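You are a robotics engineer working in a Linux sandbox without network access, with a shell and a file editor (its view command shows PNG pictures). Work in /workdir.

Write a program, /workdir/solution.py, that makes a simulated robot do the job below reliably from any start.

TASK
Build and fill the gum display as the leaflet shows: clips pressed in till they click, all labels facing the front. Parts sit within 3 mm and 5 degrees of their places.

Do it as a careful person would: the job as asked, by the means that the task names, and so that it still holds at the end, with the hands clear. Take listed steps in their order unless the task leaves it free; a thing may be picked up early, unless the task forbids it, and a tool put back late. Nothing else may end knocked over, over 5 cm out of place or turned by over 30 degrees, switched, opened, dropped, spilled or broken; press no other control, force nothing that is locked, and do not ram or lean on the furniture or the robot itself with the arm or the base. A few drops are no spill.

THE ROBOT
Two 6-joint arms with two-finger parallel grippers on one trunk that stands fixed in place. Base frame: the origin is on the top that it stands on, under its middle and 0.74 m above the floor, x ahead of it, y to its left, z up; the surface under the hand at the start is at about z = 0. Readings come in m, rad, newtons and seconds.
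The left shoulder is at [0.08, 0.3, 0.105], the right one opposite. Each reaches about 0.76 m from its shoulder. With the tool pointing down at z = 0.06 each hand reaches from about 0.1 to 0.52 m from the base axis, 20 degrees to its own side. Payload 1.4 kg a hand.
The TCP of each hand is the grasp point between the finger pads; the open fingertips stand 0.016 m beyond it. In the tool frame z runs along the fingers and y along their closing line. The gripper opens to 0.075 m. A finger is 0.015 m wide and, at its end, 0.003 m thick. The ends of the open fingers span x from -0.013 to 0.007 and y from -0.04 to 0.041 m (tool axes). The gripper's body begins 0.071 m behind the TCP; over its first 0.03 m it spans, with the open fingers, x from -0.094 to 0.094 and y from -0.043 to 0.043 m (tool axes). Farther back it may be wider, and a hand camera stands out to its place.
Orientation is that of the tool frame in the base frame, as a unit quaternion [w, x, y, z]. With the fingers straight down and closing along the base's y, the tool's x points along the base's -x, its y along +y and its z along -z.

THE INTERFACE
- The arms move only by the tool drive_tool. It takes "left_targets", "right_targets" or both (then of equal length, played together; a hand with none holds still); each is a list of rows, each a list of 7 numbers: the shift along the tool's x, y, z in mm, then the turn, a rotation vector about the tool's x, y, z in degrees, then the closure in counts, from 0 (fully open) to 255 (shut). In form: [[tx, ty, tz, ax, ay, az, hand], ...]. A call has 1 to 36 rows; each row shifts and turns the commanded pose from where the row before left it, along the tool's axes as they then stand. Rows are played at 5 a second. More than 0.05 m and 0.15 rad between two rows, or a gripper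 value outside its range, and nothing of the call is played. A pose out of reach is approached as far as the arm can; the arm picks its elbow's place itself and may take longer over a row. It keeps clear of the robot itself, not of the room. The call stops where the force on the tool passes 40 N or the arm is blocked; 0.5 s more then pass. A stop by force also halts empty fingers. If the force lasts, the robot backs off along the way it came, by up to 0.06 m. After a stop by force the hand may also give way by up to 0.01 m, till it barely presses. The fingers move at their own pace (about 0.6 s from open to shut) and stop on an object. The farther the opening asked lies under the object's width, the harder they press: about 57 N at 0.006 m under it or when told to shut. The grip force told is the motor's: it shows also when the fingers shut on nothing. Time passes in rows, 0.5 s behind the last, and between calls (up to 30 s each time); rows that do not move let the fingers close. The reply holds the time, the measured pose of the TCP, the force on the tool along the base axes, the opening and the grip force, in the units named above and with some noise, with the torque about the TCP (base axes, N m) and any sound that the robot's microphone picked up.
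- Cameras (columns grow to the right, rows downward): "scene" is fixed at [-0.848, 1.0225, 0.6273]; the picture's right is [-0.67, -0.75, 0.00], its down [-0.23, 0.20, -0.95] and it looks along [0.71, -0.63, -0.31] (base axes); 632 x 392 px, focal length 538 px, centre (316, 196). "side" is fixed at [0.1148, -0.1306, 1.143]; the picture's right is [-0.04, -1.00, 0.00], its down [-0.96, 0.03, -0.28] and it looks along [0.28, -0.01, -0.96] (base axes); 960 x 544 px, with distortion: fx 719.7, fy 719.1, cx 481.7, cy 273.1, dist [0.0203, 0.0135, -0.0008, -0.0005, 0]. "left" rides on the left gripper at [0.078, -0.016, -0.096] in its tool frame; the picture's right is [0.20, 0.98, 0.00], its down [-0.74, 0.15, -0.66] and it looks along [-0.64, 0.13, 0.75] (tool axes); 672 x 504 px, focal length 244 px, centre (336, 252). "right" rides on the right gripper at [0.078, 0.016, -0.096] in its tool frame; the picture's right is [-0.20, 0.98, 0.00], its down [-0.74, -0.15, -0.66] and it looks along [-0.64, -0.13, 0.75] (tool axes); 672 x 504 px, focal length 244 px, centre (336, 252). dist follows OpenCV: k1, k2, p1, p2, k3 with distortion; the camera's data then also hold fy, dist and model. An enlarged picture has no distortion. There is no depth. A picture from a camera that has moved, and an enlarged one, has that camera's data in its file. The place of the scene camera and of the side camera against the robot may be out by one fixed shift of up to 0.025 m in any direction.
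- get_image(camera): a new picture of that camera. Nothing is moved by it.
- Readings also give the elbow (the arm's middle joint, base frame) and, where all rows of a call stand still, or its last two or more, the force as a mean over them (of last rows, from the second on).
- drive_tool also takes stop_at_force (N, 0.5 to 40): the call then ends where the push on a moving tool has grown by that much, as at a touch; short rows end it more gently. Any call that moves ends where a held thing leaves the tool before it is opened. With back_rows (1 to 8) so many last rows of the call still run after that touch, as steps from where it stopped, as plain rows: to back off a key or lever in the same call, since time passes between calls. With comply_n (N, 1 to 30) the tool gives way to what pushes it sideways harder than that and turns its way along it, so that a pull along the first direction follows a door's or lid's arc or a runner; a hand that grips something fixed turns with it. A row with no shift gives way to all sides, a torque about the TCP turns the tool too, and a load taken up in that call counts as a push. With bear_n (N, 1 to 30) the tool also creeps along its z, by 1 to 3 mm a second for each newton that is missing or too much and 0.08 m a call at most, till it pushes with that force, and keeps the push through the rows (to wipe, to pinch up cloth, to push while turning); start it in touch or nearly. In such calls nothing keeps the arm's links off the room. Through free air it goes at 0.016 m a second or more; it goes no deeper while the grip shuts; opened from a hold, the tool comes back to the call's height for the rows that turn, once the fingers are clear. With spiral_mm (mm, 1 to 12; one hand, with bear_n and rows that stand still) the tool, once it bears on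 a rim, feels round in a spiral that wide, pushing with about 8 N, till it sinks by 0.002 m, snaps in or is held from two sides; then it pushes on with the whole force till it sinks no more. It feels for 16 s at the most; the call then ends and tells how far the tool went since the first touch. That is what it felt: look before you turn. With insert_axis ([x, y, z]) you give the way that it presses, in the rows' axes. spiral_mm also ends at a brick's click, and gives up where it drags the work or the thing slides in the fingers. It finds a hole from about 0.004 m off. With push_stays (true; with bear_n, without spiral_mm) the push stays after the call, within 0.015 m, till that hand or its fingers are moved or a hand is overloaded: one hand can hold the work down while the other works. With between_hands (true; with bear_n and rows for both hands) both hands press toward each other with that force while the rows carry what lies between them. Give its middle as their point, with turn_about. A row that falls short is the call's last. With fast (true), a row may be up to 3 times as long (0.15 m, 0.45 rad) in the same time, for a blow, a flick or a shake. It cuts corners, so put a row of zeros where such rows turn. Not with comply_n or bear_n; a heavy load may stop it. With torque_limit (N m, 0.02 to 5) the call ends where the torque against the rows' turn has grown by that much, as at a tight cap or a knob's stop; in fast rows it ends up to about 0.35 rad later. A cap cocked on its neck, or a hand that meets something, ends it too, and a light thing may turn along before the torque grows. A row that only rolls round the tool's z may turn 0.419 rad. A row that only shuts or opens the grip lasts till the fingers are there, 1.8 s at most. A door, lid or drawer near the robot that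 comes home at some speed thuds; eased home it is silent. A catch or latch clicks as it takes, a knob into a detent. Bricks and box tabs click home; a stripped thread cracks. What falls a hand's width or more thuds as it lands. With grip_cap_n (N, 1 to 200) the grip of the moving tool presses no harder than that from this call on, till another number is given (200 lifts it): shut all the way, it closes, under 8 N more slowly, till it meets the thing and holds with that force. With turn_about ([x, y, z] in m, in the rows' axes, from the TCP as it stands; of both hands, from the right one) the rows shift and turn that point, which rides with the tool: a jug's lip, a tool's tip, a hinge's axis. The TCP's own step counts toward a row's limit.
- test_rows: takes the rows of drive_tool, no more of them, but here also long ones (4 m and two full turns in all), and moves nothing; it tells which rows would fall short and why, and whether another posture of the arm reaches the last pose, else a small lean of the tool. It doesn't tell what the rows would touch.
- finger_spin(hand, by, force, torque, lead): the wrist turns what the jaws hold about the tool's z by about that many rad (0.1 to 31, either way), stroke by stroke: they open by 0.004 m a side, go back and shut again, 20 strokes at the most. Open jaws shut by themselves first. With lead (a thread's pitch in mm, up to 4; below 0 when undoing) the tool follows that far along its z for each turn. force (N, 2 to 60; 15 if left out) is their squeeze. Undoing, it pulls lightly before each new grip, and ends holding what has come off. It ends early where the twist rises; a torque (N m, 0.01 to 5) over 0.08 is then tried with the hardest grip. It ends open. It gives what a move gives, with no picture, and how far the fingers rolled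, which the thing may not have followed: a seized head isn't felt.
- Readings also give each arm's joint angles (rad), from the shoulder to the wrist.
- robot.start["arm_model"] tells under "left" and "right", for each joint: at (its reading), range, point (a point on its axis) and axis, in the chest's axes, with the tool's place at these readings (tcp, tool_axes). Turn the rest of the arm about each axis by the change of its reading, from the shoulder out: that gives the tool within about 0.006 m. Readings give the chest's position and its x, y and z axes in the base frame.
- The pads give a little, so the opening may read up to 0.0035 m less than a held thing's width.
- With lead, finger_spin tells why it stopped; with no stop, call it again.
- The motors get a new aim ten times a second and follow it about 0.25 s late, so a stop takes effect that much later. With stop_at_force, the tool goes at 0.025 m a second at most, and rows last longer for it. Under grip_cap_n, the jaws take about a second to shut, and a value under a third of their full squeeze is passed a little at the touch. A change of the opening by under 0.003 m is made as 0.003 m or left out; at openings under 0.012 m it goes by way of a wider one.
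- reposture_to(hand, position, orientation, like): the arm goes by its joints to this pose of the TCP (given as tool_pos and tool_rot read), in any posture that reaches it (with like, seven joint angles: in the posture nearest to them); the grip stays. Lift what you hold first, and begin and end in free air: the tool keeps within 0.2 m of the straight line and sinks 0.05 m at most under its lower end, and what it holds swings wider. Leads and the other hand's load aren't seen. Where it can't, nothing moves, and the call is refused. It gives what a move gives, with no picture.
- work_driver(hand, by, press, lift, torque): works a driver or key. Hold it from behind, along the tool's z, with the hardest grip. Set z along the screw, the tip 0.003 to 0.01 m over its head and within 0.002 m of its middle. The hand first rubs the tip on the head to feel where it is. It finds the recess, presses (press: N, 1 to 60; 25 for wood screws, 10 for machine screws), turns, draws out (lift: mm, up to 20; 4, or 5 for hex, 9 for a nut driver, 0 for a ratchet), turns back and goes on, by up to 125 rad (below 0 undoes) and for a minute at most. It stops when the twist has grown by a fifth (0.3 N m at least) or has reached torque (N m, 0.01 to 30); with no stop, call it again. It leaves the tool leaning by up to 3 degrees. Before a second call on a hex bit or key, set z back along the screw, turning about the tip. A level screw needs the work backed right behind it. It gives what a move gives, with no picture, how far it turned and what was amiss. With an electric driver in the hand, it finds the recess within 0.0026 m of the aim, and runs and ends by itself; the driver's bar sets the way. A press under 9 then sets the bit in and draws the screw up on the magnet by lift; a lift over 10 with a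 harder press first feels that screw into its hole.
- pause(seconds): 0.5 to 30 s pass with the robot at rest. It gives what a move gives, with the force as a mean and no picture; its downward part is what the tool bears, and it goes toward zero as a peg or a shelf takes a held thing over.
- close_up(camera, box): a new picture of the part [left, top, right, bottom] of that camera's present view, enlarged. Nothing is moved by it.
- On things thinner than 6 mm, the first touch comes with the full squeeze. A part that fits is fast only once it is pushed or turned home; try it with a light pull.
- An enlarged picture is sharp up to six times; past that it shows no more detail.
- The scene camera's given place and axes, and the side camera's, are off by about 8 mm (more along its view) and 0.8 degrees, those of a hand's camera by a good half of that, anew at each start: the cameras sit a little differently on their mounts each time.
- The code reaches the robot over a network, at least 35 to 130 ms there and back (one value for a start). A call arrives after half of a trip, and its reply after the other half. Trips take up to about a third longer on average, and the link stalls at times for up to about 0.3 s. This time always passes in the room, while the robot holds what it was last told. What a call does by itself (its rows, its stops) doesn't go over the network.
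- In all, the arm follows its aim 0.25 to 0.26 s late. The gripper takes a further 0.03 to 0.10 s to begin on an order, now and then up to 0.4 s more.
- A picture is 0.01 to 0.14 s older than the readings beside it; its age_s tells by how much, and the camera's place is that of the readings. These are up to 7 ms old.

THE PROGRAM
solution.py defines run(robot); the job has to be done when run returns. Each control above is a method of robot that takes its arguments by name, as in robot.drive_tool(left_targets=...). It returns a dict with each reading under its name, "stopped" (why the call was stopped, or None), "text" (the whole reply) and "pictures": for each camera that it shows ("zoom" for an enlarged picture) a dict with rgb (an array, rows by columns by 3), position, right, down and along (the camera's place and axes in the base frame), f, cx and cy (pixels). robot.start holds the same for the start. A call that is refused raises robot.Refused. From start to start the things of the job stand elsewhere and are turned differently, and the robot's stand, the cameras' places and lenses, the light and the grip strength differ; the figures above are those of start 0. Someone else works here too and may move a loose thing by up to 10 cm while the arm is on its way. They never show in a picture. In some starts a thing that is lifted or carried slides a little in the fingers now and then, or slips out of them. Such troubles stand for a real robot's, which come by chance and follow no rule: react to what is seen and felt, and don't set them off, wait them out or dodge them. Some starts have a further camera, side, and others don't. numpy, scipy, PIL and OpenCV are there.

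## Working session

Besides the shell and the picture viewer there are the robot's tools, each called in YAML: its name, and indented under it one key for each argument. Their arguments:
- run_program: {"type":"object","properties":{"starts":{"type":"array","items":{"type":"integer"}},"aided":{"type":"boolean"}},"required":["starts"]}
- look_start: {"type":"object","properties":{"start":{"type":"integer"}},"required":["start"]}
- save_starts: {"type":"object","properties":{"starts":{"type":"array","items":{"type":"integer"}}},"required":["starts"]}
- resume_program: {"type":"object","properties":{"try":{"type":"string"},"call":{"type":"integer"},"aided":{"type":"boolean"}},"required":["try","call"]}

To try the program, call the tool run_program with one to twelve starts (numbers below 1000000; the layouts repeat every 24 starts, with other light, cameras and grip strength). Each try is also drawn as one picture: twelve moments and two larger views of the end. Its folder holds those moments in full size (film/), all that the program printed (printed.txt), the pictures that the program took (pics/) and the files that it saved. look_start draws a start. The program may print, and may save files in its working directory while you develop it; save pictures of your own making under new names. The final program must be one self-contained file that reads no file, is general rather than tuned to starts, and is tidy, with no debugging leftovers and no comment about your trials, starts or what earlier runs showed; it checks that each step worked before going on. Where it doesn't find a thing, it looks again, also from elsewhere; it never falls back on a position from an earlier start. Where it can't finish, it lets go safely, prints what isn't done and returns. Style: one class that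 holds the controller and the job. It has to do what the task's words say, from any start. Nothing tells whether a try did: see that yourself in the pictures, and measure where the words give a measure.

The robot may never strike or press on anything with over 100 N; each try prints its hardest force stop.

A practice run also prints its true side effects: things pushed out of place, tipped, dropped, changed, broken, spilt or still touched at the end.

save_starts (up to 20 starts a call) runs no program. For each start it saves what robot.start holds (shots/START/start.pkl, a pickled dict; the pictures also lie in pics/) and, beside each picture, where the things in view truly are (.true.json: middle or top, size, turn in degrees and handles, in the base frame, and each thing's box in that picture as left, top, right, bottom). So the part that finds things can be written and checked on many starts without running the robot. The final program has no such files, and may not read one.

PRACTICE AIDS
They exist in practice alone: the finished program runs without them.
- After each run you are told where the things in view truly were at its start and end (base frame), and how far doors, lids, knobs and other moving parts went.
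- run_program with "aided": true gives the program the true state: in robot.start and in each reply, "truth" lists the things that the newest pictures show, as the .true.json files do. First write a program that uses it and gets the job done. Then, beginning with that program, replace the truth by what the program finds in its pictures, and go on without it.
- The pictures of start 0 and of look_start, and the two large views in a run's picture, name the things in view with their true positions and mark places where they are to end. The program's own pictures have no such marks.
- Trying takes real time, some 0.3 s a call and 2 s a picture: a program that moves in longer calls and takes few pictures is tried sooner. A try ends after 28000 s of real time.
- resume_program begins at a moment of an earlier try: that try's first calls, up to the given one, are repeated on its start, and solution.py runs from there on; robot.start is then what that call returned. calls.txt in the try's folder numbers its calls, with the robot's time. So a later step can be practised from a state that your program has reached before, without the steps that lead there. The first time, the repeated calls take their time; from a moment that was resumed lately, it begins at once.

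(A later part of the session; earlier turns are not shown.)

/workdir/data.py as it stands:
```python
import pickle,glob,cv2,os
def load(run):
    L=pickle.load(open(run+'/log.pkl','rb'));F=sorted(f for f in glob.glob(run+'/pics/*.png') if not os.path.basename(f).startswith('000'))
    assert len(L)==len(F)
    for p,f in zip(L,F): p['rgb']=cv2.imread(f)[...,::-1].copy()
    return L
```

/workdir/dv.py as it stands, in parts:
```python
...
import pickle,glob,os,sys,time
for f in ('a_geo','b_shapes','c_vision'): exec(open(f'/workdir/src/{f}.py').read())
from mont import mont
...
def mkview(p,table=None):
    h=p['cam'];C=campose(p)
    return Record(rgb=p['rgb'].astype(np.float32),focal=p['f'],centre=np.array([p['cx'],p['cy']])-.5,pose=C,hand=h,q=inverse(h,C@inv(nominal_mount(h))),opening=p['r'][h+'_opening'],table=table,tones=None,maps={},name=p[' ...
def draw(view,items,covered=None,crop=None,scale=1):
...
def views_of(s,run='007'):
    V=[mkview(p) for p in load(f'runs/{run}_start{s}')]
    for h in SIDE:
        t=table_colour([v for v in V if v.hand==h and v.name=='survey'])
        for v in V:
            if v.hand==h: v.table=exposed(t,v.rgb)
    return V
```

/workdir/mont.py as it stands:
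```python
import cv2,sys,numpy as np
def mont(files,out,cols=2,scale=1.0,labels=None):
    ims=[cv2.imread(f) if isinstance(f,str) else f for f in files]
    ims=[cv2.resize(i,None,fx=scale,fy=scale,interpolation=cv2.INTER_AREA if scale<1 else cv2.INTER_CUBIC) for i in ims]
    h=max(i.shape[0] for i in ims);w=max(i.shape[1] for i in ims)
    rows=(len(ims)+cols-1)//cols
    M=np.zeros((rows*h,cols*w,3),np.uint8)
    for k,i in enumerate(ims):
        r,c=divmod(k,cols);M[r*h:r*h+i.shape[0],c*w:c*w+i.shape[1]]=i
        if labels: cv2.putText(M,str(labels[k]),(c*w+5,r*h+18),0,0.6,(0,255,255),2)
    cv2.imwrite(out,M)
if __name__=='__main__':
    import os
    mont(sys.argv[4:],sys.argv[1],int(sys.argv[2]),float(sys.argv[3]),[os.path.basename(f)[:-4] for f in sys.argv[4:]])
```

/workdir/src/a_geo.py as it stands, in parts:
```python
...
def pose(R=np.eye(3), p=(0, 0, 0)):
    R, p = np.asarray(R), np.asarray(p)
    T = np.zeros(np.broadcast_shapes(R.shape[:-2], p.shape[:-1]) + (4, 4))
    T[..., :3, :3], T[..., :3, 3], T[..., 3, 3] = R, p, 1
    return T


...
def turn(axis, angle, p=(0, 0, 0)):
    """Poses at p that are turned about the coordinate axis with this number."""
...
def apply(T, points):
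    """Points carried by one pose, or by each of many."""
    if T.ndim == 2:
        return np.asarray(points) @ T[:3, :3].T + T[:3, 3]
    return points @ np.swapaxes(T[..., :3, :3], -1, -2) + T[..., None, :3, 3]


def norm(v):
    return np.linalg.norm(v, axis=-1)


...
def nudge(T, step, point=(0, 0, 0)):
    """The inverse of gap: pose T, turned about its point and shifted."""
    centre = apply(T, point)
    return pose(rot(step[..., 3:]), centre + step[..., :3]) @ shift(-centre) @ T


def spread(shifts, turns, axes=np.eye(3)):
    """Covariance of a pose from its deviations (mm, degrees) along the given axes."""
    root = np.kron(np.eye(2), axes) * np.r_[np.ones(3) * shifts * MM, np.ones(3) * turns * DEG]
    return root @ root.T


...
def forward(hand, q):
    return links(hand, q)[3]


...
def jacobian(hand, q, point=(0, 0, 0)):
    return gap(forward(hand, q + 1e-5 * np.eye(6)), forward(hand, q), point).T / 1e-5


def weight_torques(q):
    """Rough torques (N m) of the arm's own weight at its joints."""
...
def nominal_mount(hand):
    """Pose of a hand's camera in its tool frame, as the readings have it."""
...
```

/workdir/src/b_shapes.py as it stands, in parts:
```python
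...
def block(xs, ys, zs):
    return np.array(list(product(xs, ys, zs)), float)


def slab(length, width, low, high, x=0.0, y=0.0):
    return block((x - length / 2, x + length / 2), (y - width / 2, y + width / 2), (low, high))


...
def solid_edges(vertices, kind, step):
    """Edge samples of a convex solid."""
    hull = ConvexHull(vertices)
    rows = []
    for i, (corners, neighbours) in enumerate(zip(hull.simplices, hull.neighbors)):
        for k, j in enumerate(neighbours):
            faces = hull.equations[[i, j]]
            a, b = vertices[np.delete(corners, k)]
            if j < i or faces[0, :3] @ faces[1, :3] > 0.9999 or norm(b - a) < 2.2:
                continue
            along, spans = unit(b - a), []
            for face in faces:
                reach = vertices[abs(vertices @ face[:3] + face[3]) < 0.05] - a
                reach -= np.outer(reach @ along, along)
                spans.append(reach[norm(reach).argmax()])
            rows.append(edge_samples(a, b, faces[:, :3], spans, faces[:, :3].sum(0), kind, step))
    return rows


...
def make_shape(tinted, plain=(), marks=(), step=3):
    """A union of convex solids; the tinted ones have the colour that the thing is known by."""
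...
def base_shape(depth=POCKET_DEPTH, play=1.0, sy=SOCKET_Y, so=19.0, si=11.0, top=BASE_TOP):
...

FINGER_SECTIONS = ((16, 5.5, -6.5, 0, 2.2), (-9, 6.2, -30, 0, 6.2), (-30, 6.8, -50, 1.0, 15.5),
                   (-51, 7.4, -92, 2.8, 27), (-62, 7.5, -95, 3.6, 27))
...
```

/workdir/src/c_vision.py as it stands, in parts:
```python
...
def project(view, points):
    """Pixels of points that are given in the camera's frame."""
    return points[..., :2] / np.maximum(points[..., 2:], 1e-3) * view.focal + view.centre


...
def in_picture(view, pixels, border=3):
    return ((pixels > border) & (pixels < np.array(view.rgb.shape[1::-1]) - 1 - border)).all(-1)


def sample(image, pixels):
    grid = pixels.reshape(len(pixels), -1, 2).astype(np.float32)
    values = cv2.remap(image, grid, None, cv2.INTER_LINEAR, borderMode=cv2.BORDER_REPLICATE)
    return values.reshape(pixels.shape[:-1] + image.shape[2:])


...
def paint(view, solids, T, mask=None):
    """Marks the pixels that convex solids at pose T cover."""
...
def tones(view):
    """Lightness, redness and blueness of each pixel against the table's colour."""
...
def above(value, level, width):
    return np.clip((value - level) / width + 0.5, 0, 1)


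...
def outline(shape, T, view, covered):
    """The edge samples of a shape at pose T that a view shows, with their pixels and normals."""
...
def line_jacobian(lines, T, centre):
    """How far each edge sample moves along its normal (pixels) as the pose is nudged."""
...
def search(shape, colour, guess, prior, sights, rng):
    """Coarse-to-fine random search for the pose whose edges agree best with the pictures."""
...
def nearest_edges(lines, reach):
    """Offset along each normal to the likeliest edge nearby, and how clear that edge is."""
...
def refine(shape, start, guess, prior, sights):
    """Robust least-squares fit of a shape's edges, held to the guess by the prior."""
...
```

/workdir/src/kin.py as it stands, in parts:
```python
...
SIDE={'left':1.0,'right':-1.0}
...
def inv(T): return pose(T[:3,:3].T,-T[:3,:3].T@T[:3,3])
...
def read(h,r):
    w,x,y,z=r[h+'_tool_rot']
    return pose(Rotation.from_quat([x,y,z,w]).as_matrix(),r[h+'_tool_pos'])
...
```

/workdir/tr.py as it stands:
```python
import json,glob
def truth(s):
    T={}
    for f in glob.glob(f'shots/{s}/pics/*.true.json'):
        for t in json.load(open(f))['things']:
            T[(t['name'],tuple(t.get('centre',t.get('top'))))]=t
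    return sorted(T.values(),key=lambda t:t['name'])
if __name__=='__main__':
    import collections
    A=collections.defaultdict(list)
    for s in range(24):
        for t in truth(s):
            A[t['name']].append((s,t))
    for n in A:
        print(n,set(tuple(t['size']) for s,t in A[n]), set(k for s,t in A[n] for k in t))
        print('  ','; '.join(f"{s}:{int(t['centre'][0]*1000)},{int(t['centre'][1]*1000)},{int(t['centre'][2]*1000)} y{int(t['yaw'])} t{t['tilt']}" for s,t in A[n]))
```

View /workdir/v/a.png

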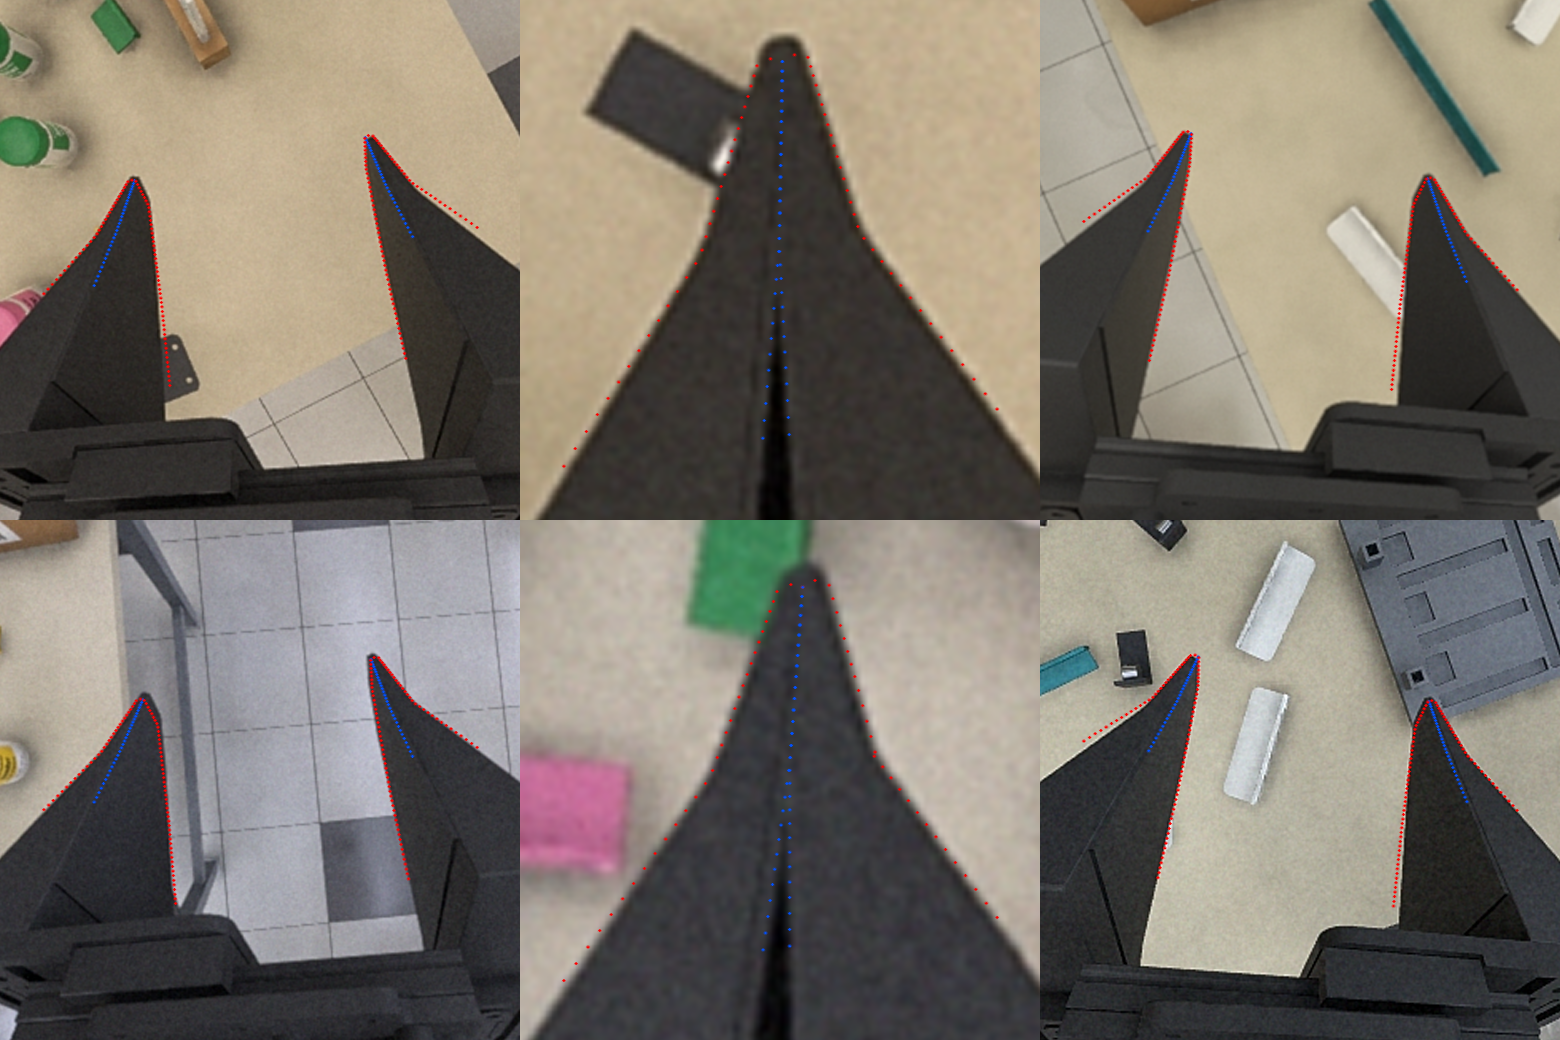

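```bash
cd /workdir && cat >> dv.py <<'E'
from scipy.spatial import cKDTree
import inspect
def defaults(fn): return {k:v.default for k,v in inspect.signature(fn).parameters.items()}
def tune(fn,P,cases,free=None,rounds=8,damp=1.0,minq=0.0):
    """cases: Records with pose, guess, prior, sights"""
    P=dict(P);free=free or list(P)
    for it in range(rounds):
        sh=fn(**P);eps=.02;alt=[fn(**{**P,k:P[k]+eps}).edges for k in free];trees=[cKDTree(a[:,:3]) for a in alt]
        H=np.eye(len(free))*damp;g=np.zeros(len(free));Q=[]
        for c in cases:
            r=refine(sh,c.pose,c.guess,c.prior,c.sights);c.pose=T=r.pose;c.q=r.quality;Q.append(r.quality)
            if r.quality<minq: continue
            seen=[l for l in (outline(sh,T,*s) for s in c.sights) if len(l.points)>5]
            if not seen: continue
            J=np.concatenate([line_jacobian(l,T,sh.centre) for l in seen]);pts=np.concatenate([l.points for l in seen])
            reach=5 if it<rounds//2 else 2.5
            off,cl=np.concatenate([nearest_edges(l,reach) for l in seen],1)
            K=[]
            for a,t in zip(alt,trees):
                d,i=t.query(pts);dp=(a[i,:3]-pts)*(d<eps*3e-3)[:,None];K.append(dot(J[:,:3],dp@T[:3,:3].T)/eps)
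            K=np.array(K).T;sc=np.maximum(reach/2.5,0.3*MM*norm(J[:,:3]));w=cl/(1+(off/sc)**2)**(1 if it<rounds//2 else 2)/sc**2
            A=J.T@(J*w[:,None])+np.linalg.inv(c.prior);B=J.T@(K*w[:,None]);b=J.T@(w*off)+np.linalg.inv(c.prior)@gap(c.guess,T,sh.centre)
            H+=K.T@(K*w[:,None])-B.T@np.linalg.solve(A,B);g+=K.T@(w*off)-B.T@np.linalg.solve(A,b)
        st=np.linalg.solve(H,g).clip(-1.5,1.5)
        for k,x in zip(free,st): P[k]+=1.3*x
        if it in (0,rounds//2,rounds-2,rounds-1): print('q %.3f'%np.mean(Q),' '.join(f'{k}={P[k]:.2f}' for k in free))
    print('sd',np.sqrt(np.diag(np.linalg.inv(H))))
    return P
E
cat > t1.py <<'E'
from dv import *
rng=np.random.default_rng(0)
def fs(z0=16.,a0=5.5,b0=-6.5,o0=2.2,p0=2.0,z1=-8.,a1=6.2,b1=-30.,o1=6.,p1=5.,i0=0.,i1=0.,a2=6.8,b2=-49.,i2=1.,o2=15.,p2=12.):
    S=[]
    for s in (1,-1):
        R=[np.array([[a,s*(37.5+i),z],[b,s*(37.5+i),z],[a,s*(37.5+o),z],[b,s*(37.5+p),z]]) for z,a,b,i,o,p in ((z0,a0,b0,i0,o0,p0),(z1,a1,b1,i1,o1,p1),(-30,a2,b2,i2,o2,p2))]
        S+=[np.r_[a,b] for a,b in zip(R,R[1:])]
    sh=make_shape(S,step=1.0)
    sh.edges=sh.edges[(sh.edges[:,2]>-0.029)&((abs(sh.edges[:,5])>.1)|(sh.edges[:,2]>.010))];sh.centre=np.zeros(3)
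    return sh
C=[];z=np.zeros((504,672),np.uint8);sh=fs()
for s in range(40):
    d=pickle.load(open(f'shots/{s}/start.pkl','rb'))
    for h in SIDE:
        v=mkview({**d['pictures'][h],'cam':h,'r':d,'name':''});v.table=np.median(v.rgb[180:330,300:380],(0,1));v.table=np.array([1.07,1,.85])*max(v.table[1],110);v.pose=nominal_mount(h)
        prior=spread(3,.4)
        C.append(Record(pose=search(sh,'dark',np.eye(4),prior,[(v,z)],rng),guess=np.eye(4),prior=prior,sights=[(v,z)]))
        v.maps={'contrast':v.maps['contrast']};v.tones=None;v.rgb=v.rgb.astype(np.uint8)
P=tune(fs,defaults(fs),C,rounds=16)
E=np.array([gap(c.pose,np.eye(4))*U for c in C]);print(E[::2].mean(0),E[1::2].mean(0),E.std(0),np.sort(norm(E[:,:3])))
mont([draw(c.sights[0][0],[(fs(**P),c.pose)],crop=700) for c in C[:2]],'v/a.png',2)
E
time python t1.py
```

```text
q 0.626 z0=14.06 a0=6.43 b0=-6.40 o0=2.36 p0=2.00 z1=-9.95 a1=5.39 b1=-29.71 o1=7.56 p1=5.00 i0=-0.27 i1=1.03 a2=5.25 b2=-47.67 i2=2.48 o2=15.35 p2=12.00
q 0.862 z0=11.11 a0=7.66 b0=-3.31 o0=1.44 p0=2.00 z1=-13.65 a1=7.54 b1=-26.37 o1=5.98 p1=5.00 i0=-1.52 i1=-0.50 a2=7.46 b2=-41.53 i2=0.77 o2=12.84 p2=12.00
q 0.860 z0=8.73 a0=9.01 b0=-1.03 o0=0.79 p0=2.00 z1=-15.42 a1=9.08 b1=-24.57 o1=5.09 p1=5.00 i0=-2.44 i1=-1.21 a2=8.95 b2=-37.48 i2=-0.14 o2=11.28 p2=12.00
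q 0.864 z0=8.55 a0=9.08 b0=-0.87 o0=0.74 p0=2.00 z1=-15.48 a1=9.13 b1=-24.28 o1=5.02 p1=5.00 i0=-2.49 i1=-1.25 a2=8.99 b2=-37.12 i2=-0.18 o2=11.18 p2=12.00
sd [0.73 0.24 0.71 0.18 1.   0.27 0.22 0.27 0.12 1.   0.11 0.1  0.21 0.99 0.09 0.15 1.  ]
[-0.28 -0.67 -0.29  0.06 -0.   -0.01] [ 0.57  1.13 -0.07 -0.04  0.02  0.02] [3.84 2.98 3.92 0.25 0.22 0.24] [ 0.9   1.06  1.1   1.25  1.41  1.76  2.22  2.39  2.86  3.09  3.44  3.56  3.6   3.61  3.63  3.69  3.73  3.84  3.86  3.95  3.97  4.16  4.17  4.18  4.18  4.22  4.28  4.33  4.41  4.59  4.67  4.74  4.85
  4.86  4.92  4.93  5.25  5.33  5.36  5.37  5.43  5.47  5.48  5.59  5.62  5.63  5.69  5.69  5.9   6.02  6.28  6.35  6.44  6.51  7.26  7.28  7.32  7.32  7.44  7.46  7.63  7.81  7.83  8.03  8.6   8.68
  8.71  9.01  9.13  9.18  9.2   9.4   9.42  9.59  9.86 10.12 10.26 10.35 10.6  10.88]
real	0m24.649s
user	0m23.115s
sys	0m1.296s
```

View /workdir/v/a.png

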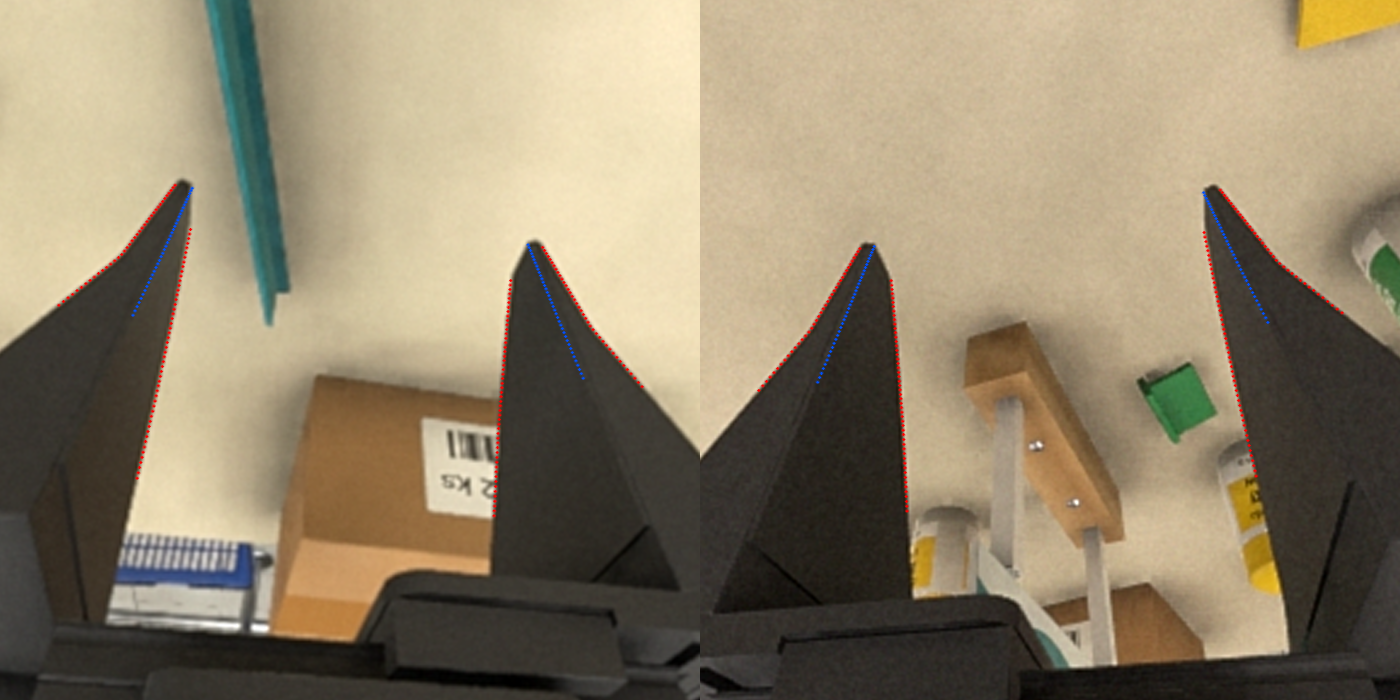

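```bash
cd /workdir && sed -i 's/or norm(b - a) < 2.2:/or norm(b - a) < 0.7 * step:/' src/b_shapes.py && sed -i 's/P=tune(fs,defaults(fs),C,rounds=16)/P=tune(fs,defaults(fs),C,free="z0 a0 b0 o0 z1 a1 b1 o1 a2 i2 o2".split(),rounds=24)/; s/sh.edges\[:,2\]>.010/sh.edges[:,2]>.0/' t1.py && time python t1.py
```

```text
q 0.626 z0=15.97 a0=4.76 b0=-8.25 o0=2.45 z1=-9.95 a1=5.82 b1=-28.05 o1=6.44 a2=4.85 i2=2.20 o2=14.99
q 0.845 z0=17.57 a0=3.24 b0=-8.27 o0=2.94 z1=-9.95 a1=4.80 b1=-29.28 o1=6.57 a2=4.48 i2=1.84 o2=15.04
q 0.853 z0=17.43 a0=3.14 b0=-8.56 o0=2.85 z1=-10.11 a1=4.57 b1=-29.49 o1=6.61 a2=4.28 i2=1.79 o2=15.03
q 0.853 z0=17.43 a0=3.14 b0=-8.56 o0=2.85 z1=-10.12 a1=4.57 b1=-29.49 o1=6.61 a2=4.28 i2=1.79 o2=15.03
sd [0.24 0.22 0.23 0.03 0.26 0.22 0.24 0.03 0.2  0.04 0.1 ]
[ 1.61  0.13 -2.13 -0.19 -0.03  0.09] [ 2.45  0.36 -1.86  0.22  0.01 -0.04] [4.03 2.99 4.13 0.33 0.24 0.27] [ 0.25  0.64  0.88  1.5   1.8   2.14  2.39  3.02  3.17  3.18  3.22  3.25  3.32  3.42  3.51  3.63  3.77  3.93  3.94  3.99  4.06  4.09  4.26  4.3   4.31  4.39  4.51  4.52  4.53  4.68  4.73  5.04  5.07
  5.22  5.29  5.44  5.46  5.79  5.8   5.9   6.36  6.37  6.39  6.45  6.58  6.58  6.69  6.69  6.81  6.83  7.18  7.76  7.9   8.    8.16  8.2   8.22  8.23  8.28  8.38  8.4   8.56  8.65  8.7   8.87  9.03
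  9.29  9.34  9.67 10.31 11.24 11.27 11.41 11.89 12.06 12.1  12.11 12.37 12.77 13.72]
real	0m33.174s
user	0m32.322s
sys	0m0.956s
```

View /workdir/v/a.png

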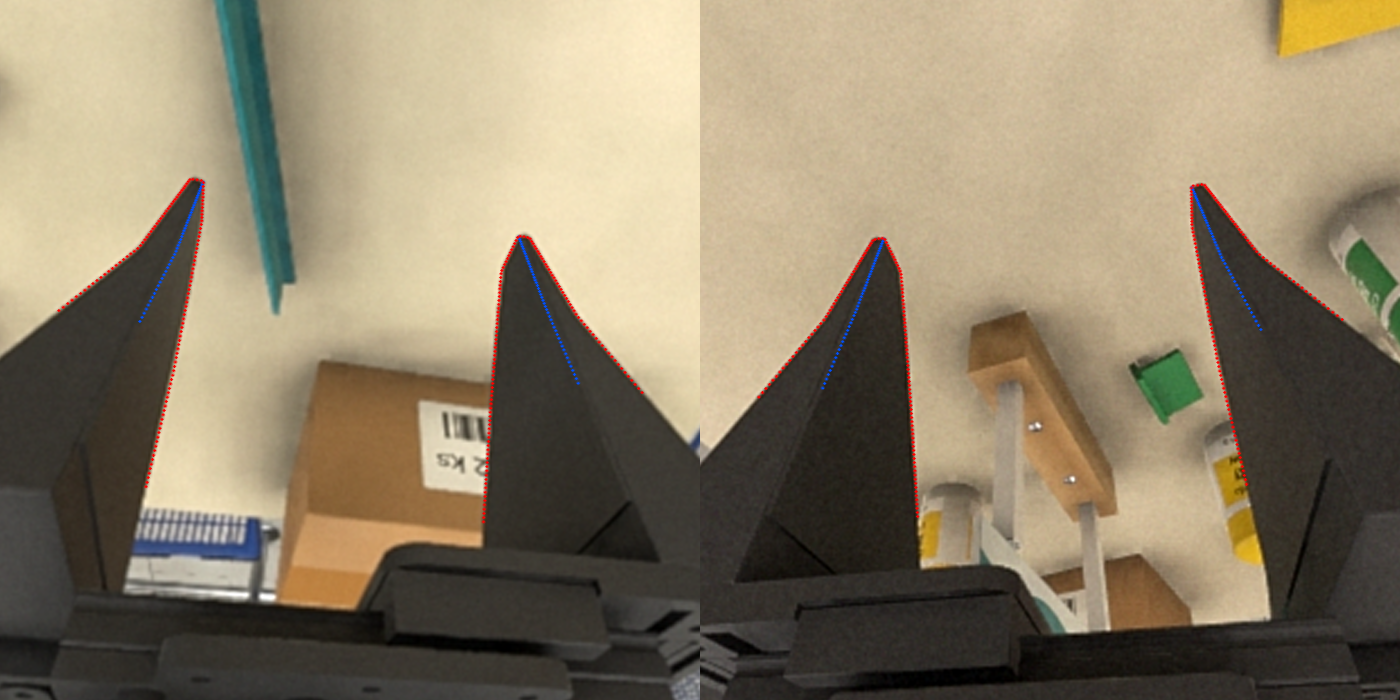

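```bash
cd /workdir && python - <<'E'
import re
s=open('src/b_shapes.py').read()
i=s.index('FINGER_SECTIONS =')
s=s[:i]+'''FINGER_SECTIONS = ((15.7, 5.0, -6.7, 0, 2.85, 2.0), (-11.8, 6.4, -27.7, 0, 6.6, 5.0),
                   (-31.7, 6.2, -47.2, 1.8, 15.0, 12.0), (-51, 7.4, -92, 3.4, 27, 20), (-62, 7.5, -95, 3.6, 27, 20))


def finger_solids(opening, count=4):
    """Both fingers from their sections: z, the two ends in x, the inner face, the outer at each end."""
    solids = []
    for side in (1, -1):
        rings = [np.array([[x0, inner, z], [x1, inner, z], [x0, y0, z], [x1, y1, z]]) + Y * opening / MM / 2
                 for z, x0, x1, inner, y0, y1 in FINGER_SECTIONS[:count + 1]]
        solids += [np.r_[a, b] * [1, side, 1] for a, b in zip(rings, rings[1:])]
    return solids


def fingers_shape(opening):
    shape = make_shape(finger_solids(opening, 2), step=1)
    height, slope = shape.edges[:, 2], shape.edges[:, 5]
    shape.edges, shape.centre = shape.edges[(height > -0.03) & ((abs(slope) > 0.1) | (height > 0))], np.zeros(3)
    return shape


def gripper_solids(opening):
    reach = max(44, opening / MM / 2 + 28)
    solids = [*finger_solids(opening), block((8, -95), (-reach, reach), (-62, -71)),
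              block((8, -95), (-44, 44), (-71, -88)), block((-15, -73), (-29, 29), (-88, -200))]
    return [solid * MM for solid in solids]


'''
open('src/b_shapes.py','w').write(s)
E
cat > t1.py <<'E'
from dv import *
rng=np.random.default_rng(0)
BASE=base_shape()
GRID=np.stack(np.meshgrid(np.arange(-.1,.9,.005),np.arange(-.9,.9,.005),[0.0],indexing='ij'),-1)[:,:,0]
def from_above(view,image,height,covered):
    seen=apply(inv(view.pose),GRID+height*Z);px=project(view,seen)
    ok=in_picture(view,px)&(seen[...,2]>.02)&(sample(covered,px)==0)
    return sample(image,px)*ok,ok
def guess_base(view,covered):
    light,red,blue=tones(view)
    g=(above(blue-red/2,.2,.06)*above(-abs(red+.12),-.14,.08)*above(-light,.05,.1)*above(light,-.9,.2)).astype(np.float32)
    m,ok=from_above(view,2*g-1,.014,covered)
    best=(-1e9,)
    k=(np.mgrid[-36:37,-36:37].transpose(1,2,0)*.005)
    for yaw in np.arange(0,180,7.5)*DEG:
        d=(abs(k@turn(2,yaw)[:2,:2])-[.118,.106]).max(-1)
        K=((d<0)-.7*((d>.005)&(d<.025))).astype(np.float32)
        r=cv2.filter2D(m,-1,K/(d<0).sum(),borderType=cv2.BORDER_CONSTANT)*(GRID[...,0]>.15)*(GRID[...,0]<.6)*(abs(GRID[...,1])<.5)
        i=np.unravel_index(r.argmax(),r.shape)
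        if r[i]>best[0]: best=(r[i],turn(2,yaw,GRID[i]))
    return best
OUT={}
for s in range(12):
    V=views_of(s);S=[v for v in V if v.name=='survey'];M={}
    for h in SIDE:
        O=[v for v in S if v.hand==h and v.opening>.07];sh=fingers_shape(.075);z=np.zeros((504,672),np.uint8);pr=spread(4,.35)
        si=[(Record(**{**vars(v),'pose':nominal_mount(h)}),z) for v in O]
        M[h]=refine(sh,search(sh,'dark',np.eye(4),pr,si,rng),np.eye(4),pr,si)
    t=[t for t in truth(s) if t['name']=='display base'][0];TB=turn(2,t['yaw']*DEG,[*t['centre'][:2],0]);R=[];txt=[]
    for v in S:
        T=forward(v.hand,v.q);v.pose=T@inv(M[v.hand].pose)@nominal_mount(v.hand)
        cov=cv2.dilate(paint(v,gripper_solids(v.opening),T),np.ones((7,7),np.uint8))
        sc,G=guess_base(v,cov)
        if sc<.45: txt.append('(%.2f)'%sc);continue
        pr=spread([6,6,10],[1.5,1.5,3]);rs=[]
        for k in range(4):
            g=G@turn(2,k*np.pi/2);rs.append(refine(BASE,search(BASE,'grey',g,pr,[(v,cov)],rng),g,pr*9,[(v,cov)]))
        rs.sort(key=lambda r:-r.quality);r=rs[0];e=gap(r.pose,TB)*U
        txt.append('%.2f:%.2f/%.2f %dmm %dd'%(sc,r.quality,rs[1].quality,norm(e[:3]),norm(e[3:])))
        R.append((v.hand,v.q,v.pose,r))
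    print(s,'%.2f %.2f'%(M['left'].quality,M['right'].quality),' | '.join(txt));OUT[s]=(M,R,TB)
pickle.dump(OUT,open('cal.pkl','wb'))
E
time python t1.py
```

```text
0 0.88 0.89 (0.08) | (0.08) | (0.14) | (0.10) | (0.12) | (0.11) | (0.08) | (0.27) | (0.23) | (0.13) | (0.23) | (0.12)
1 0.88 0.83 (0.08) | (0.16) | (0.43) | (0.19) | (0.28) | (0.12) | (0.11) | (0.41) | 0.58:0.87/0.68 9mm 2d | (0.26) | (0.33) | (0.12)
2 0.90 0.84 (0.08) | (0.08) | (0.19) | (0.12) | (0.10) | (0.12) | 0.60:0.65/0.58 44mm 4d | 0.72:0.91/0.61 18mm 3d | 0.50:0.90/0.67 11mm 2d | (0.12) | 0.62:0.91/0.68 8mm 1d | (0.11)
3 0.82 0.89 (0.23) | 0.58:0.90/0.72 13mm 1d | 0.75:0.88/0.69 12mm 2d | (0.23) | 0.58:0.88/0.69 17mm 2d | (0.12) | (0.08) | (0.33) | 0.45:0.83/0.65 5mm 2d | (0.18) | 0.49:0.79/0.65 12mm 1d | (0.12)
4 0.83 0.88 (0.08) | (0.05) | (0.27) | 0.52:0.85/0.45 11mm 1d | (0.13) | (0.12) | 0.76:0.83/0.52 20mm 2d | 0.71:0.77/0.54 12mm 2d | 0.59:0.78/0.54 11mm 1d | (0.12) | 0.73:0.80/0.59 17mm 2d | (0.19)
5 0.88 0.82 (0.08) | (0.19) | 0.50:0.83/0.56 28mm 6d | (0.12) | 0.51:0.84/0.53 19mm 3d | (0.12) | (0.08) | (0.26) | 0.68:0.54/0.54 27mm 1d | 0.63:0.65/0.50 20mm 3d | 0.66:0.68/0.59 21mm 3d | (0.12)
6 0.89 0.87 (0.08) | (0.22) | (0.18) | (0.12) | (0.13) | (0.12) | (0.08) | (0.17) | (0.20) | (0.12) | (0.17) | (0.12)
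7 0.84 0.89 0.49:0.87/0.64 16mm 1d | 0.62:0.85/0.64 10mm 1d | (0.27) | (0.13) | (0.36) | (0.14) | (0.08) | (0.17) | (0.20) | (0.34) | 0.72:0.64/0.55 32mm 0d | (0.12)
8 0.91 0.85 (0.11) | (0.39) | (0.35) | (0.12) | (0.41) | (0.12) | (0.08) | (0.29) | (0.28) | (0.41) | 0.63:0.82/0.61 32mm 2d | (0.12)
9 0.91 0.88 (0.08) | (0.08) | (0.12) | (0.13) | (0.09) | (0.12) | (0.08) | (0.11) | (0.17) | (0.13) | (0.11) | (0.12)
10 0.89 0.89 (0.08) | 0.46:0.88/0.56 20mm 3d | 0.47:0.88/0.62 8mm 4d | (0.11) | (0.32) | (0.12) | (0.08) | (0.44) | (0.45) | (0.13) | (0.29) | (0.12)
11 0.90 0.82 (0.08) | (0.14) | (0.39) | (0.16) | (0.27) | (0.13) | (0.23) | (0.43) | 0.57:0.94/0.69 2mm 3d | (0.43) | 0.46:0.92/0.73 13mm 2d | (0.12)
real	0m39.447s
user	0m38.142s
sys	0m1.187s
```

```bash
cd /workdir && cat > t2.py <<'E'
from dv import *
for s in range(12):
    V=views_of(s);S=[v for v in V if v.name=='survey']
    t=[t for t in truth(s) if t['name']=='display base'][0];TB=turn(2,t['yaw']*DEG,[*t['centre'][:2],0]);o=[]
    for v in S:
        cov=cv2.dilate(paint(v,gripper_solids(v.opening),forward(v.hand,v.q)),np.ones((21,21),np.uint8))
        m=(paint(v,[slab(170,150,13,14)*MM],TB)>0)&(cov==0)
        if m.sum()>4000: o.append('%.2f,%.2f,%.2f'%tuple(np.median(x[m]) for x in tones(v)))
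    print(s,' | '.join(o))
E
time python t2.py
```

```text
0 -0.36,-0.06,0.15 | -0.26,-0.06,0.16 | -0.30,-0.06,0.17 | -0.35,-0.06,0.16 | -0.46,-0.07,0.17 | -0.41,-0.07,0.17 | -0.47,-0.06,0.16 | -0.48,-0.07,0.17
1 -0.54,-0.07,0.16 | -0.39,-0.07,0.16 | -0.29,-0.08,0.17 | -0.42,-0.07,0.17 | -0.38,-0.07,0.18 | -0.34,-0.07,0.18 | -0.47,-0.07,0.16
2 -0.51,-0.06,0.15 | -0.46,-0.07,0.16 | -0.52,-0.07,0.16 | -0.53,-0.07,0.16 | -0.42,-0.08,0.18 | -0.38,-0.09,0.19 | -0.42,-0.08,0.17 | -0.44,-0.08,0.17
3 -0.35,-0.07,0.17 | -0.24,-0.08,0.17 | -0.31,-0.08,0.18 | -0.28,-0.08,0.18 | -0.56,-0.07,0.18 | -0.45,-0.07,0.17 | -0.45,-0.07,0.17 | -0.50,-0.07,0.18
4 -0.39,-0.07,0.17 | -0.32,-0.08,0.17 | -0.49,-0.08,0.19 | -0.47,-0.08,0.18 | -0.32,-0.08,0.18 | -0.29,-0.08,0.18
5 -0.55,-0.07,0.15 | -0.43,-0.08,0.16 | -0.42,-0.08,0.18 | -0.36,-0.08,0.17 | -0.27,-0.07,0.19 | -0.32,-0.08,0.20 | -0.43,-0.07,0.18 | -0.25,-0.08,0.20
6 -0.32,-0.06,0.16 | -0.25,-0.07,0.17 | -0.37,-0.07,0.17 | -0.37,-0.06,0.17 | -0.39,-0.07,0.17 | -0.46,-0.06,0.16 | -0.41,-0.07,0.17
7 -0.28,-0.07,0.17 | -0.27,-0.07,0.18 | -0.49,-0.07,0.17 | -0.43,-0.07,0.17 | -0.55,-0.07,0.17 | -0.54,-0.07,0.18
8 -0.40,-0.07,0.16 | -0.33,-0.07,0.17 | -0.38,-0.07,0.17 | -0.40,-0.07,0.18 | -0.34,-0.07,0.18 | -0.37,-0.07,0.17 | -0.36,-0.07,0.18
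9 -0.28,-0.06,0.15 | -0.25,-0.07,0.16 | -0.42,-0.07,0.16 | -0.41,-0.07,0.16 | -0.47,-0.07,0.17 | -0.42,-0.06,0.16
10 -0.46,-0.07,0.16 | -0.29,-0.07,0.17 | -0.28,-0.08,0.17 | -0.36,-0.07,0.17 | -0.33,-0.08,0.18 | -0.32,-0.08,0.17 | -0.40,-0.08,0.16
11 -0.38,-0.05,0.15 | -0.31,-0.06,0.17 | -0.28,-0.07,0.17 | -0.42,-0.07,0.17 | -0.31,-0.07,0.17 | -0.48,-0.07,0.18 | -0.41,-0.07,0.18 | -0.42,-0.07,0.17 | -0.42,-0.07,0.18
real	0m9.014s
user	0m8.683s
sys	0m0.434s
```

```bash
cd /workdir && sed -i "s/^    g=(above(blue-red.*/    g=colour_map(view,'grey')/" t1.py && time python t1.py
cat > src/d_cal.py <<'E'
# ---------------------------------------------------------------- the arms' own errors

# Deviations to expect of: joint offsets, sag per N m, play, and the camera's seat against its first fit.
ERROR_SPREAD = np.r_[[2.0] * 6, 0.08, 0.1, 0.3, 0.3, 0.1, 0.1, 0.15, 0.15] * DEG


def true_joints(errors, q):
    """Where the joints really stand at these readings."""
    values = errors[..., None, :14] * ERROR_SPREAD
    torque = weight_torques(np.atleast_2d(q))[..., 1:5]
    true = q + values[..., :6]
    true[..., 1:5] += values[..., 6:10] * (torque - [2, 4, 0, 0]) + values[..., 10:] * np.tanh(torque / 0.1)
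    return true if q.ndim > 1 else true[..., 0, :]


def true_mount(arm, errors):
    return inv(nudge(arm.fingers.pose, errors[..., 14:] @ arm.fingers.root.T)) @ nominal_mount(arm.hand)


def calibrate(arms, sightings, base):
    """Fits each arm's errors and the base's pose to all sightings of the base; returns that pose."""
    def misfit(x):
        parts = [x[:, 3:]]
        for k, arm in enumerate(arms.values()):
            errors, own = x[:, 3 + 20 * k:23 + 20 * k], [s for s in sightings if s.hand == arm.hand]
            if own:
                q, seen, weights = (np.array([getattr(s, name) for s in own]) for name in ("q", "seen", "weights"))
                found = forward(arm.hand, true_joints(errors, q)) @ true_mount(arm, errors)[:, None] @ seen
                wrong = gap(found, (base @ turn(2, x[:, 2] * DEG, x[:, :3] * [MM, MM, 0]))[:, None])
                wrong = (weights @ wrong[..., None])[..., 0]
                parts.append((wrong / np.sqrt(1 + dot(wrong, wrong)[0, :, None] / tolerance)).reshape(len(x), -1))
        return np.concatenate(parts, 1)

    x = np.concatenate([np.zeros(3), *(arm.errors for arm in arms.values())])
    for tolerance in (1e3, 100, 30, 15, 15):
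        rows = misfit(x + 1e-3 * np.eye(44, 43, -1))
        x -= np.linalg.lstsq((rows[1:] - rows[0]).T / 1e-3, rows[0], rcond=None)[0]
    for arm, errors in zip(arms.values(), x[3:].reshape(2, 20)):
        arm.errors, arm.mount = errors, true_mount(arm, errors)
    return base @ turn(2, x[2] * DEG, x[:3] * [MM, MM, 0])


def sighting(view, fit, centre):
    """A fit of the base, kept in the camera's frame and weighted by how far it can be trusted."""
    lever = np.eye(6)
    lever[:3, 3:] = np.cross(fit.pose[:3, :3] @ centre, np.eye(3)).T
    J = jacobian(view.hand, view.q, apply(inv(forward(view.hand, view.q)), fit.pose[:3, 3]))
    covariance = 4 * lever @ fit.covariance @ lever.T + (0.07 * DEG) ** 2 * J @ J.T + spread(0.3, 0.05)
    return Record(hand=view.hand, q=view.q, seen=inv(view.pose) @ fit.pose,
                  weights=np.linalg.inv(np.linalg.cholesky(covariance)))


E
sed -i "s/for f in ('a_geo','b_shapes','c_vision')/for f in ('a_geo','b_shapes','c_vision','d_cal')/" dv.py
cat > t2.py <<'E'
from dv import *
O=pickle.load(open('cal.pkl','rb'));BASE=base_shape();A={}
for s,(M,R,TB) in O.items():
    arms={h:Record(hand=h,errors=np.zeros(20),fingers=Record(pose=M[h].pose,root=np.linalg.cholesky(M[h].covariance+spread(.3,.1)))) for h in SIDE}
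    S=[sighting(Record(hand=h,q=q,pose=C),r,BASE.centre) for h,q,C,r in R if r.quality>.7]
    t0=time.time();b=max(R,key=lambda r:r[3].quality)[3].pose;b=turn(2,np.arctan2(b[1,0],b[0,0]),b[:3,3]*[1,1,0])
    B=calibrate(arms,S,b);t1=time.time()-t0
    E=np.array([gap(forward(x.hand,true_joints(arms[x.hand].errors,x.q))@arms[x.hand].mount@x.seen,B)*U for x in S])
    print(s,len(S),'%.2f'%t1,'base err',(gap(B,TB)*U)[[0,1,5]],'rms',np.sqrt((E**2).mean(0)),*[arms[h].errors[:6]*2 for h in SIDE]);A[s]=arms,B
pickle.dump(A,open('arms.pkl','wb'))
E
python t2.py
```

```text
0 0.88 0.89 0.76:0.50/0.42 52mm 5d | 1.08:0.83/0.63 15mm 5d | 1.10:0.86/0.63 21mm 4d | 0.66:0.88/0.64 35mm 4d | 1.10:0.83/0.65 17mm 2d | (0.13) | (0.08) | 0.69:0.45/0.39 64mm 5d | 0.84:0.85/0.61 19mm 2d | 1.12:0.84/0.55 10mm 2d | 0.81:0.50/0.46 56mm 7d | (0.12)
1 0.88 0.83 0.82:0.46/0.45 17mm 4d | 1.05:0.82/0.64 14mm 1d | 1.11:0.80/0.60 7mm 1d | 0.66:0.84/0.59 4mm 1d | 0.73:0.81/0.59 11mm 2d | (0.12) | (0.17) | 0.87:0.51/0.50 36mm 91d | 1.18:0.87/0.67 9mm 2d | 1.16:0.84/0.60 9mm 2d | 0.59:0.83/0.66 23mm 3d | (0.12)
2 0.90 0.84 (0.08) | 0.58:0.53/0.52 28mm 178d | 0.80:0.78/0.54 29mm 1d | 1.05:0.84/0.64 21mm 2d | 0.97:0.69/0.57 25mm 1d | (0.12) | 0.81:0.57/0.55 44mm 179d | 0.96:0.91/0.61 18mm 3d | 0.99:0.90/0.67 11mm 2d | (0.29) | 1.10:0.91/0.68 8mm 1d | (0.13)
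3 0.83 0.89 0.92:0.55/0.52 24mm 1d | 1.15:0.90/0.71 13mm 1d | 1.11:0.88/0.69 12mm 2d | 0.57:0.92/0.64 14mm 2d | 1.00:0.88/0.69 17mm 2d | (0.12) | (0.08) | 0.76:0.46/0.42 17mm 1d | 1.06:0.83/0.64 5mm 2d | 1.08:0.84/0.64 9mm 2d | 1.14:0.79/0.65 12mm 1d | (0.12)
4 0.83 0.89 (0.09) | (0.30) | 0.77:0.65/0.63 12mm 1d | 1.17:0.85/0.57 11mm 1d | 0.90:0.80/0.62 7mm 0d | (0.12) | 0.97:0.82/0.52 20mm 2d | 1.00:0.77/0.54 12mm 2d | 1.05:0.78/0.54 11mm 1d | (0.12) | 1.16:0.80/0.59 17mm 2d | (0.26)
5 0.88 0.82 1.00:0.54/0.42 57mm 4d | 1.15:0.85/0.59 28mm 6d | 0.99:0.82/0.56 28mm 6d | (0.12) | 1.05:0.84/0.59 19mm 3d | (0.12) | (0.08) | (0.28) | 0.76:0.76/0.61 26mm 3d | 1.07:0.58/0.54 31mm 2d | 0.75:0.71/0.58 21mm 4d | (0.12)
6 0.89 0.87 1.12:0.79/0.62 12mm 0d | 1.16:0.79/0.60 11mm 1d | 0.87:0.87/0.67 9mm 1d | (0.14) | 1.08:0.85/0.60 14mm 2d | (0.12) | (0.08) | (0.39) | 0.59:0.59/0.54 28mm 3d | 0.99:0.90/0.62 8mm 2d | 0.75:0.50/0.47 65mm 4d | (0.12)
7 0.84 0.89 1.17:0.87/0.64 16mm 1d | 1.20:0.86/0.64 10mm 1d | 0.72:0.90/0.69 7mm 1d | (0.13) | 1.11:0.89/0.64 13mm 2d | (0.25) | (0.08) | (0.26) | (0.31) | 1.03:0.83/0.40 30mm 3d | 1.10:0.64/0.55 33mm 0d | (0.12)
8 0.91 0.85 0.92:0.82/0.44 28mm 3d | 1.13:0.81/0.64 14mm 2d | 0.89:0.88/0.62 12mm 2d | (0.21) | 1.21:0.87/0.65 11mm 1d | (0.21) | (0.08) | 0.46:0.50/0.47 28mm 4d | (0.44) | 1.00:0.53/0.44 41mm 3d | 1.07:0.65/0.59 31mm 2d | (0.12)
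9 0.91 0.88 0.99:0.67/0.65 11mm 179d | 0.90:0.84/0.67 7mm 0d | 0.86:0.88/0.64 8mm 1d | (0.12) | 0.98:0.89/0.57 9mm 1d | (0.12) | (0.08) | (0.26) | 0.90:0.74/0.59 5mm 2d | 1.08:0.92/0.56 3mm 1d | 0.51:0.85/0.67 3mm 1d | (0.12)
10 0.89 0.89 0.99:0.67/0.49 33mm 4d | 1.22:0.88/0.67 20mm 3d | 1.12:0.88/0.62 8mm 4d | (0.39) | 0.84:0.88/0.68 15mm 5d | (0.12) | (0.08) | 0.74:0.57/0.45 10mm 1d | 1.05:0.89/0.56 6mm 0d | 1.12:0.90/0.66 4mm 0d | 0.64:0.90/0.61 8mm 1d | (0.12)
11 0.90 0.81 0.70:0.54/0.42 67mm 5d | 0.92:0.77/0.43 31mm 5d | 1.16:0.75/0.60 10mm 4d | 0.81:0.79/0.60 30mm 4d | 0.85:0.74/0.58 2mm 3d | (0.13) | (0.29) | 0.77:0.56/0.41 33mm 2d | 1.07:0.94/0.69 2mm 3d | 1.15:0.94/0.61 21mm 3d | 0.76:0.92/0.73 13mm 2d | (0.12)
0 6 0.01 base err [-7.54 -6.48 -0.89] rms [0.75 0.47 1.36 0.36 0.44 0.11] [ 0.03 -0.21 -0.98  0.61  0.87 -2.04] [-1.23  0.64 -1.16  3.26  0.46  2.62]
1 7 0.01 base err [ 3.4   1.39 -0.29] rms [0.44 1.07 1.73 0.27 0.54 0.1 ] [-0.27  0.44 -1.24 -0.14 -1.15 -2.12] [-0.5   0.59 -1.35  0.12 -0.9   1.26]
2 5 0.01 base err [-2.06  0.24  0.83] rms [1.93 1.7  2.39 0.55 0.43 0.06] [ 0.93  0.84 -1.29  1.84  1.09 -1.64] [-0.37 -0.75  0.05  0.33 -2.4  -0.62]
3 7 0.01 base err [-4.96 -5.9  -0.86] rms [0.58 0.29 0.78 0.21 0.2  0.11] [-1.04 -0.11 -0.61  0.28 -0.15  1.65] [-0.69  0.42 -0.6   2.25  0.99 -0.57]
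4 6 0.01 base err [-7.4   1.83  0.06] rms [0.33 1.12 0.84 0.25 0.41 0.11] [ 0.37  0.36 -0.41  2.35 -0.75  0.12] [ 0.65 -0.13  0.1   1.02 -0.26  0.5 ]
5 5 0.01 base err [12.33  3.33  0.74] rms [0.56 0.87 0.75 0.22 0.3  0.17] [-0.76  0.47 -1.23 -1.21 -3.19 -0.18] [ 1.04  0.63 -1.65 -2.06  0.56 -3.77]
6 5 0.01 base err [ 7.39 -6.63 -0.95] rms [0.38 1.25 0.48 0.22 0.4  0.1 ] [-0.12  1.01 -1.23 -1.03  0.7  -1.77] [-0.67  1.23 -2.1  -0.06  1.3   0.81]
7 5 0.01 base err [-2.58  0.33  0.02] rms [0.3  0.97 0.39 0.16 0.29 0.15] [-0.81  0.56 -0.89  2.23 -2.62 -0.18] [ 0.65  0.35 -0.81  1.28  1.38 -1.1 ]
8 4 0.00 base err [-6.58  3.71  0.63] rms [0.47 1.3  0.86 0.23 0.45 0.1 ] [-0. -0.  0. -0. -0. -0.] [-0.09  0.86 -1.39  2.56 -0.59  0.72]
9 6 0.01 base err [-2.58  0.63 -0.93] rms [0.97 1.04 1.79 0.4  0.33 0.12] [-0.92 -0.32  0.17 -0.5  -0.73  0.18] [-0.19 -0.09 -0.33  1.27  0.66  0.3 ]
10 6 0.01 base err [ 0.09 -1.7  -0.72] rms [0.32 0.52 0.83 0.15 0.44 0.11] [-0.15 -0.18 -0.22  0.01  0.42 -0.52] [-0.08  0.76 -1.14  1.28  0.61 -4.01]
11 7 0.01 base err [-5.65  1.14 -0.13] rms [0.57 0.75 1.54 0.33 0.68 0.06] [ 0.26 -0.08 -0.45  1.41 -0.25 -2.27] [-0.59  1.32 -2.19  2.79 -0.62  3.56]
real	0m51.182s
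user	0m49.603s
sys	0m1.517s
```

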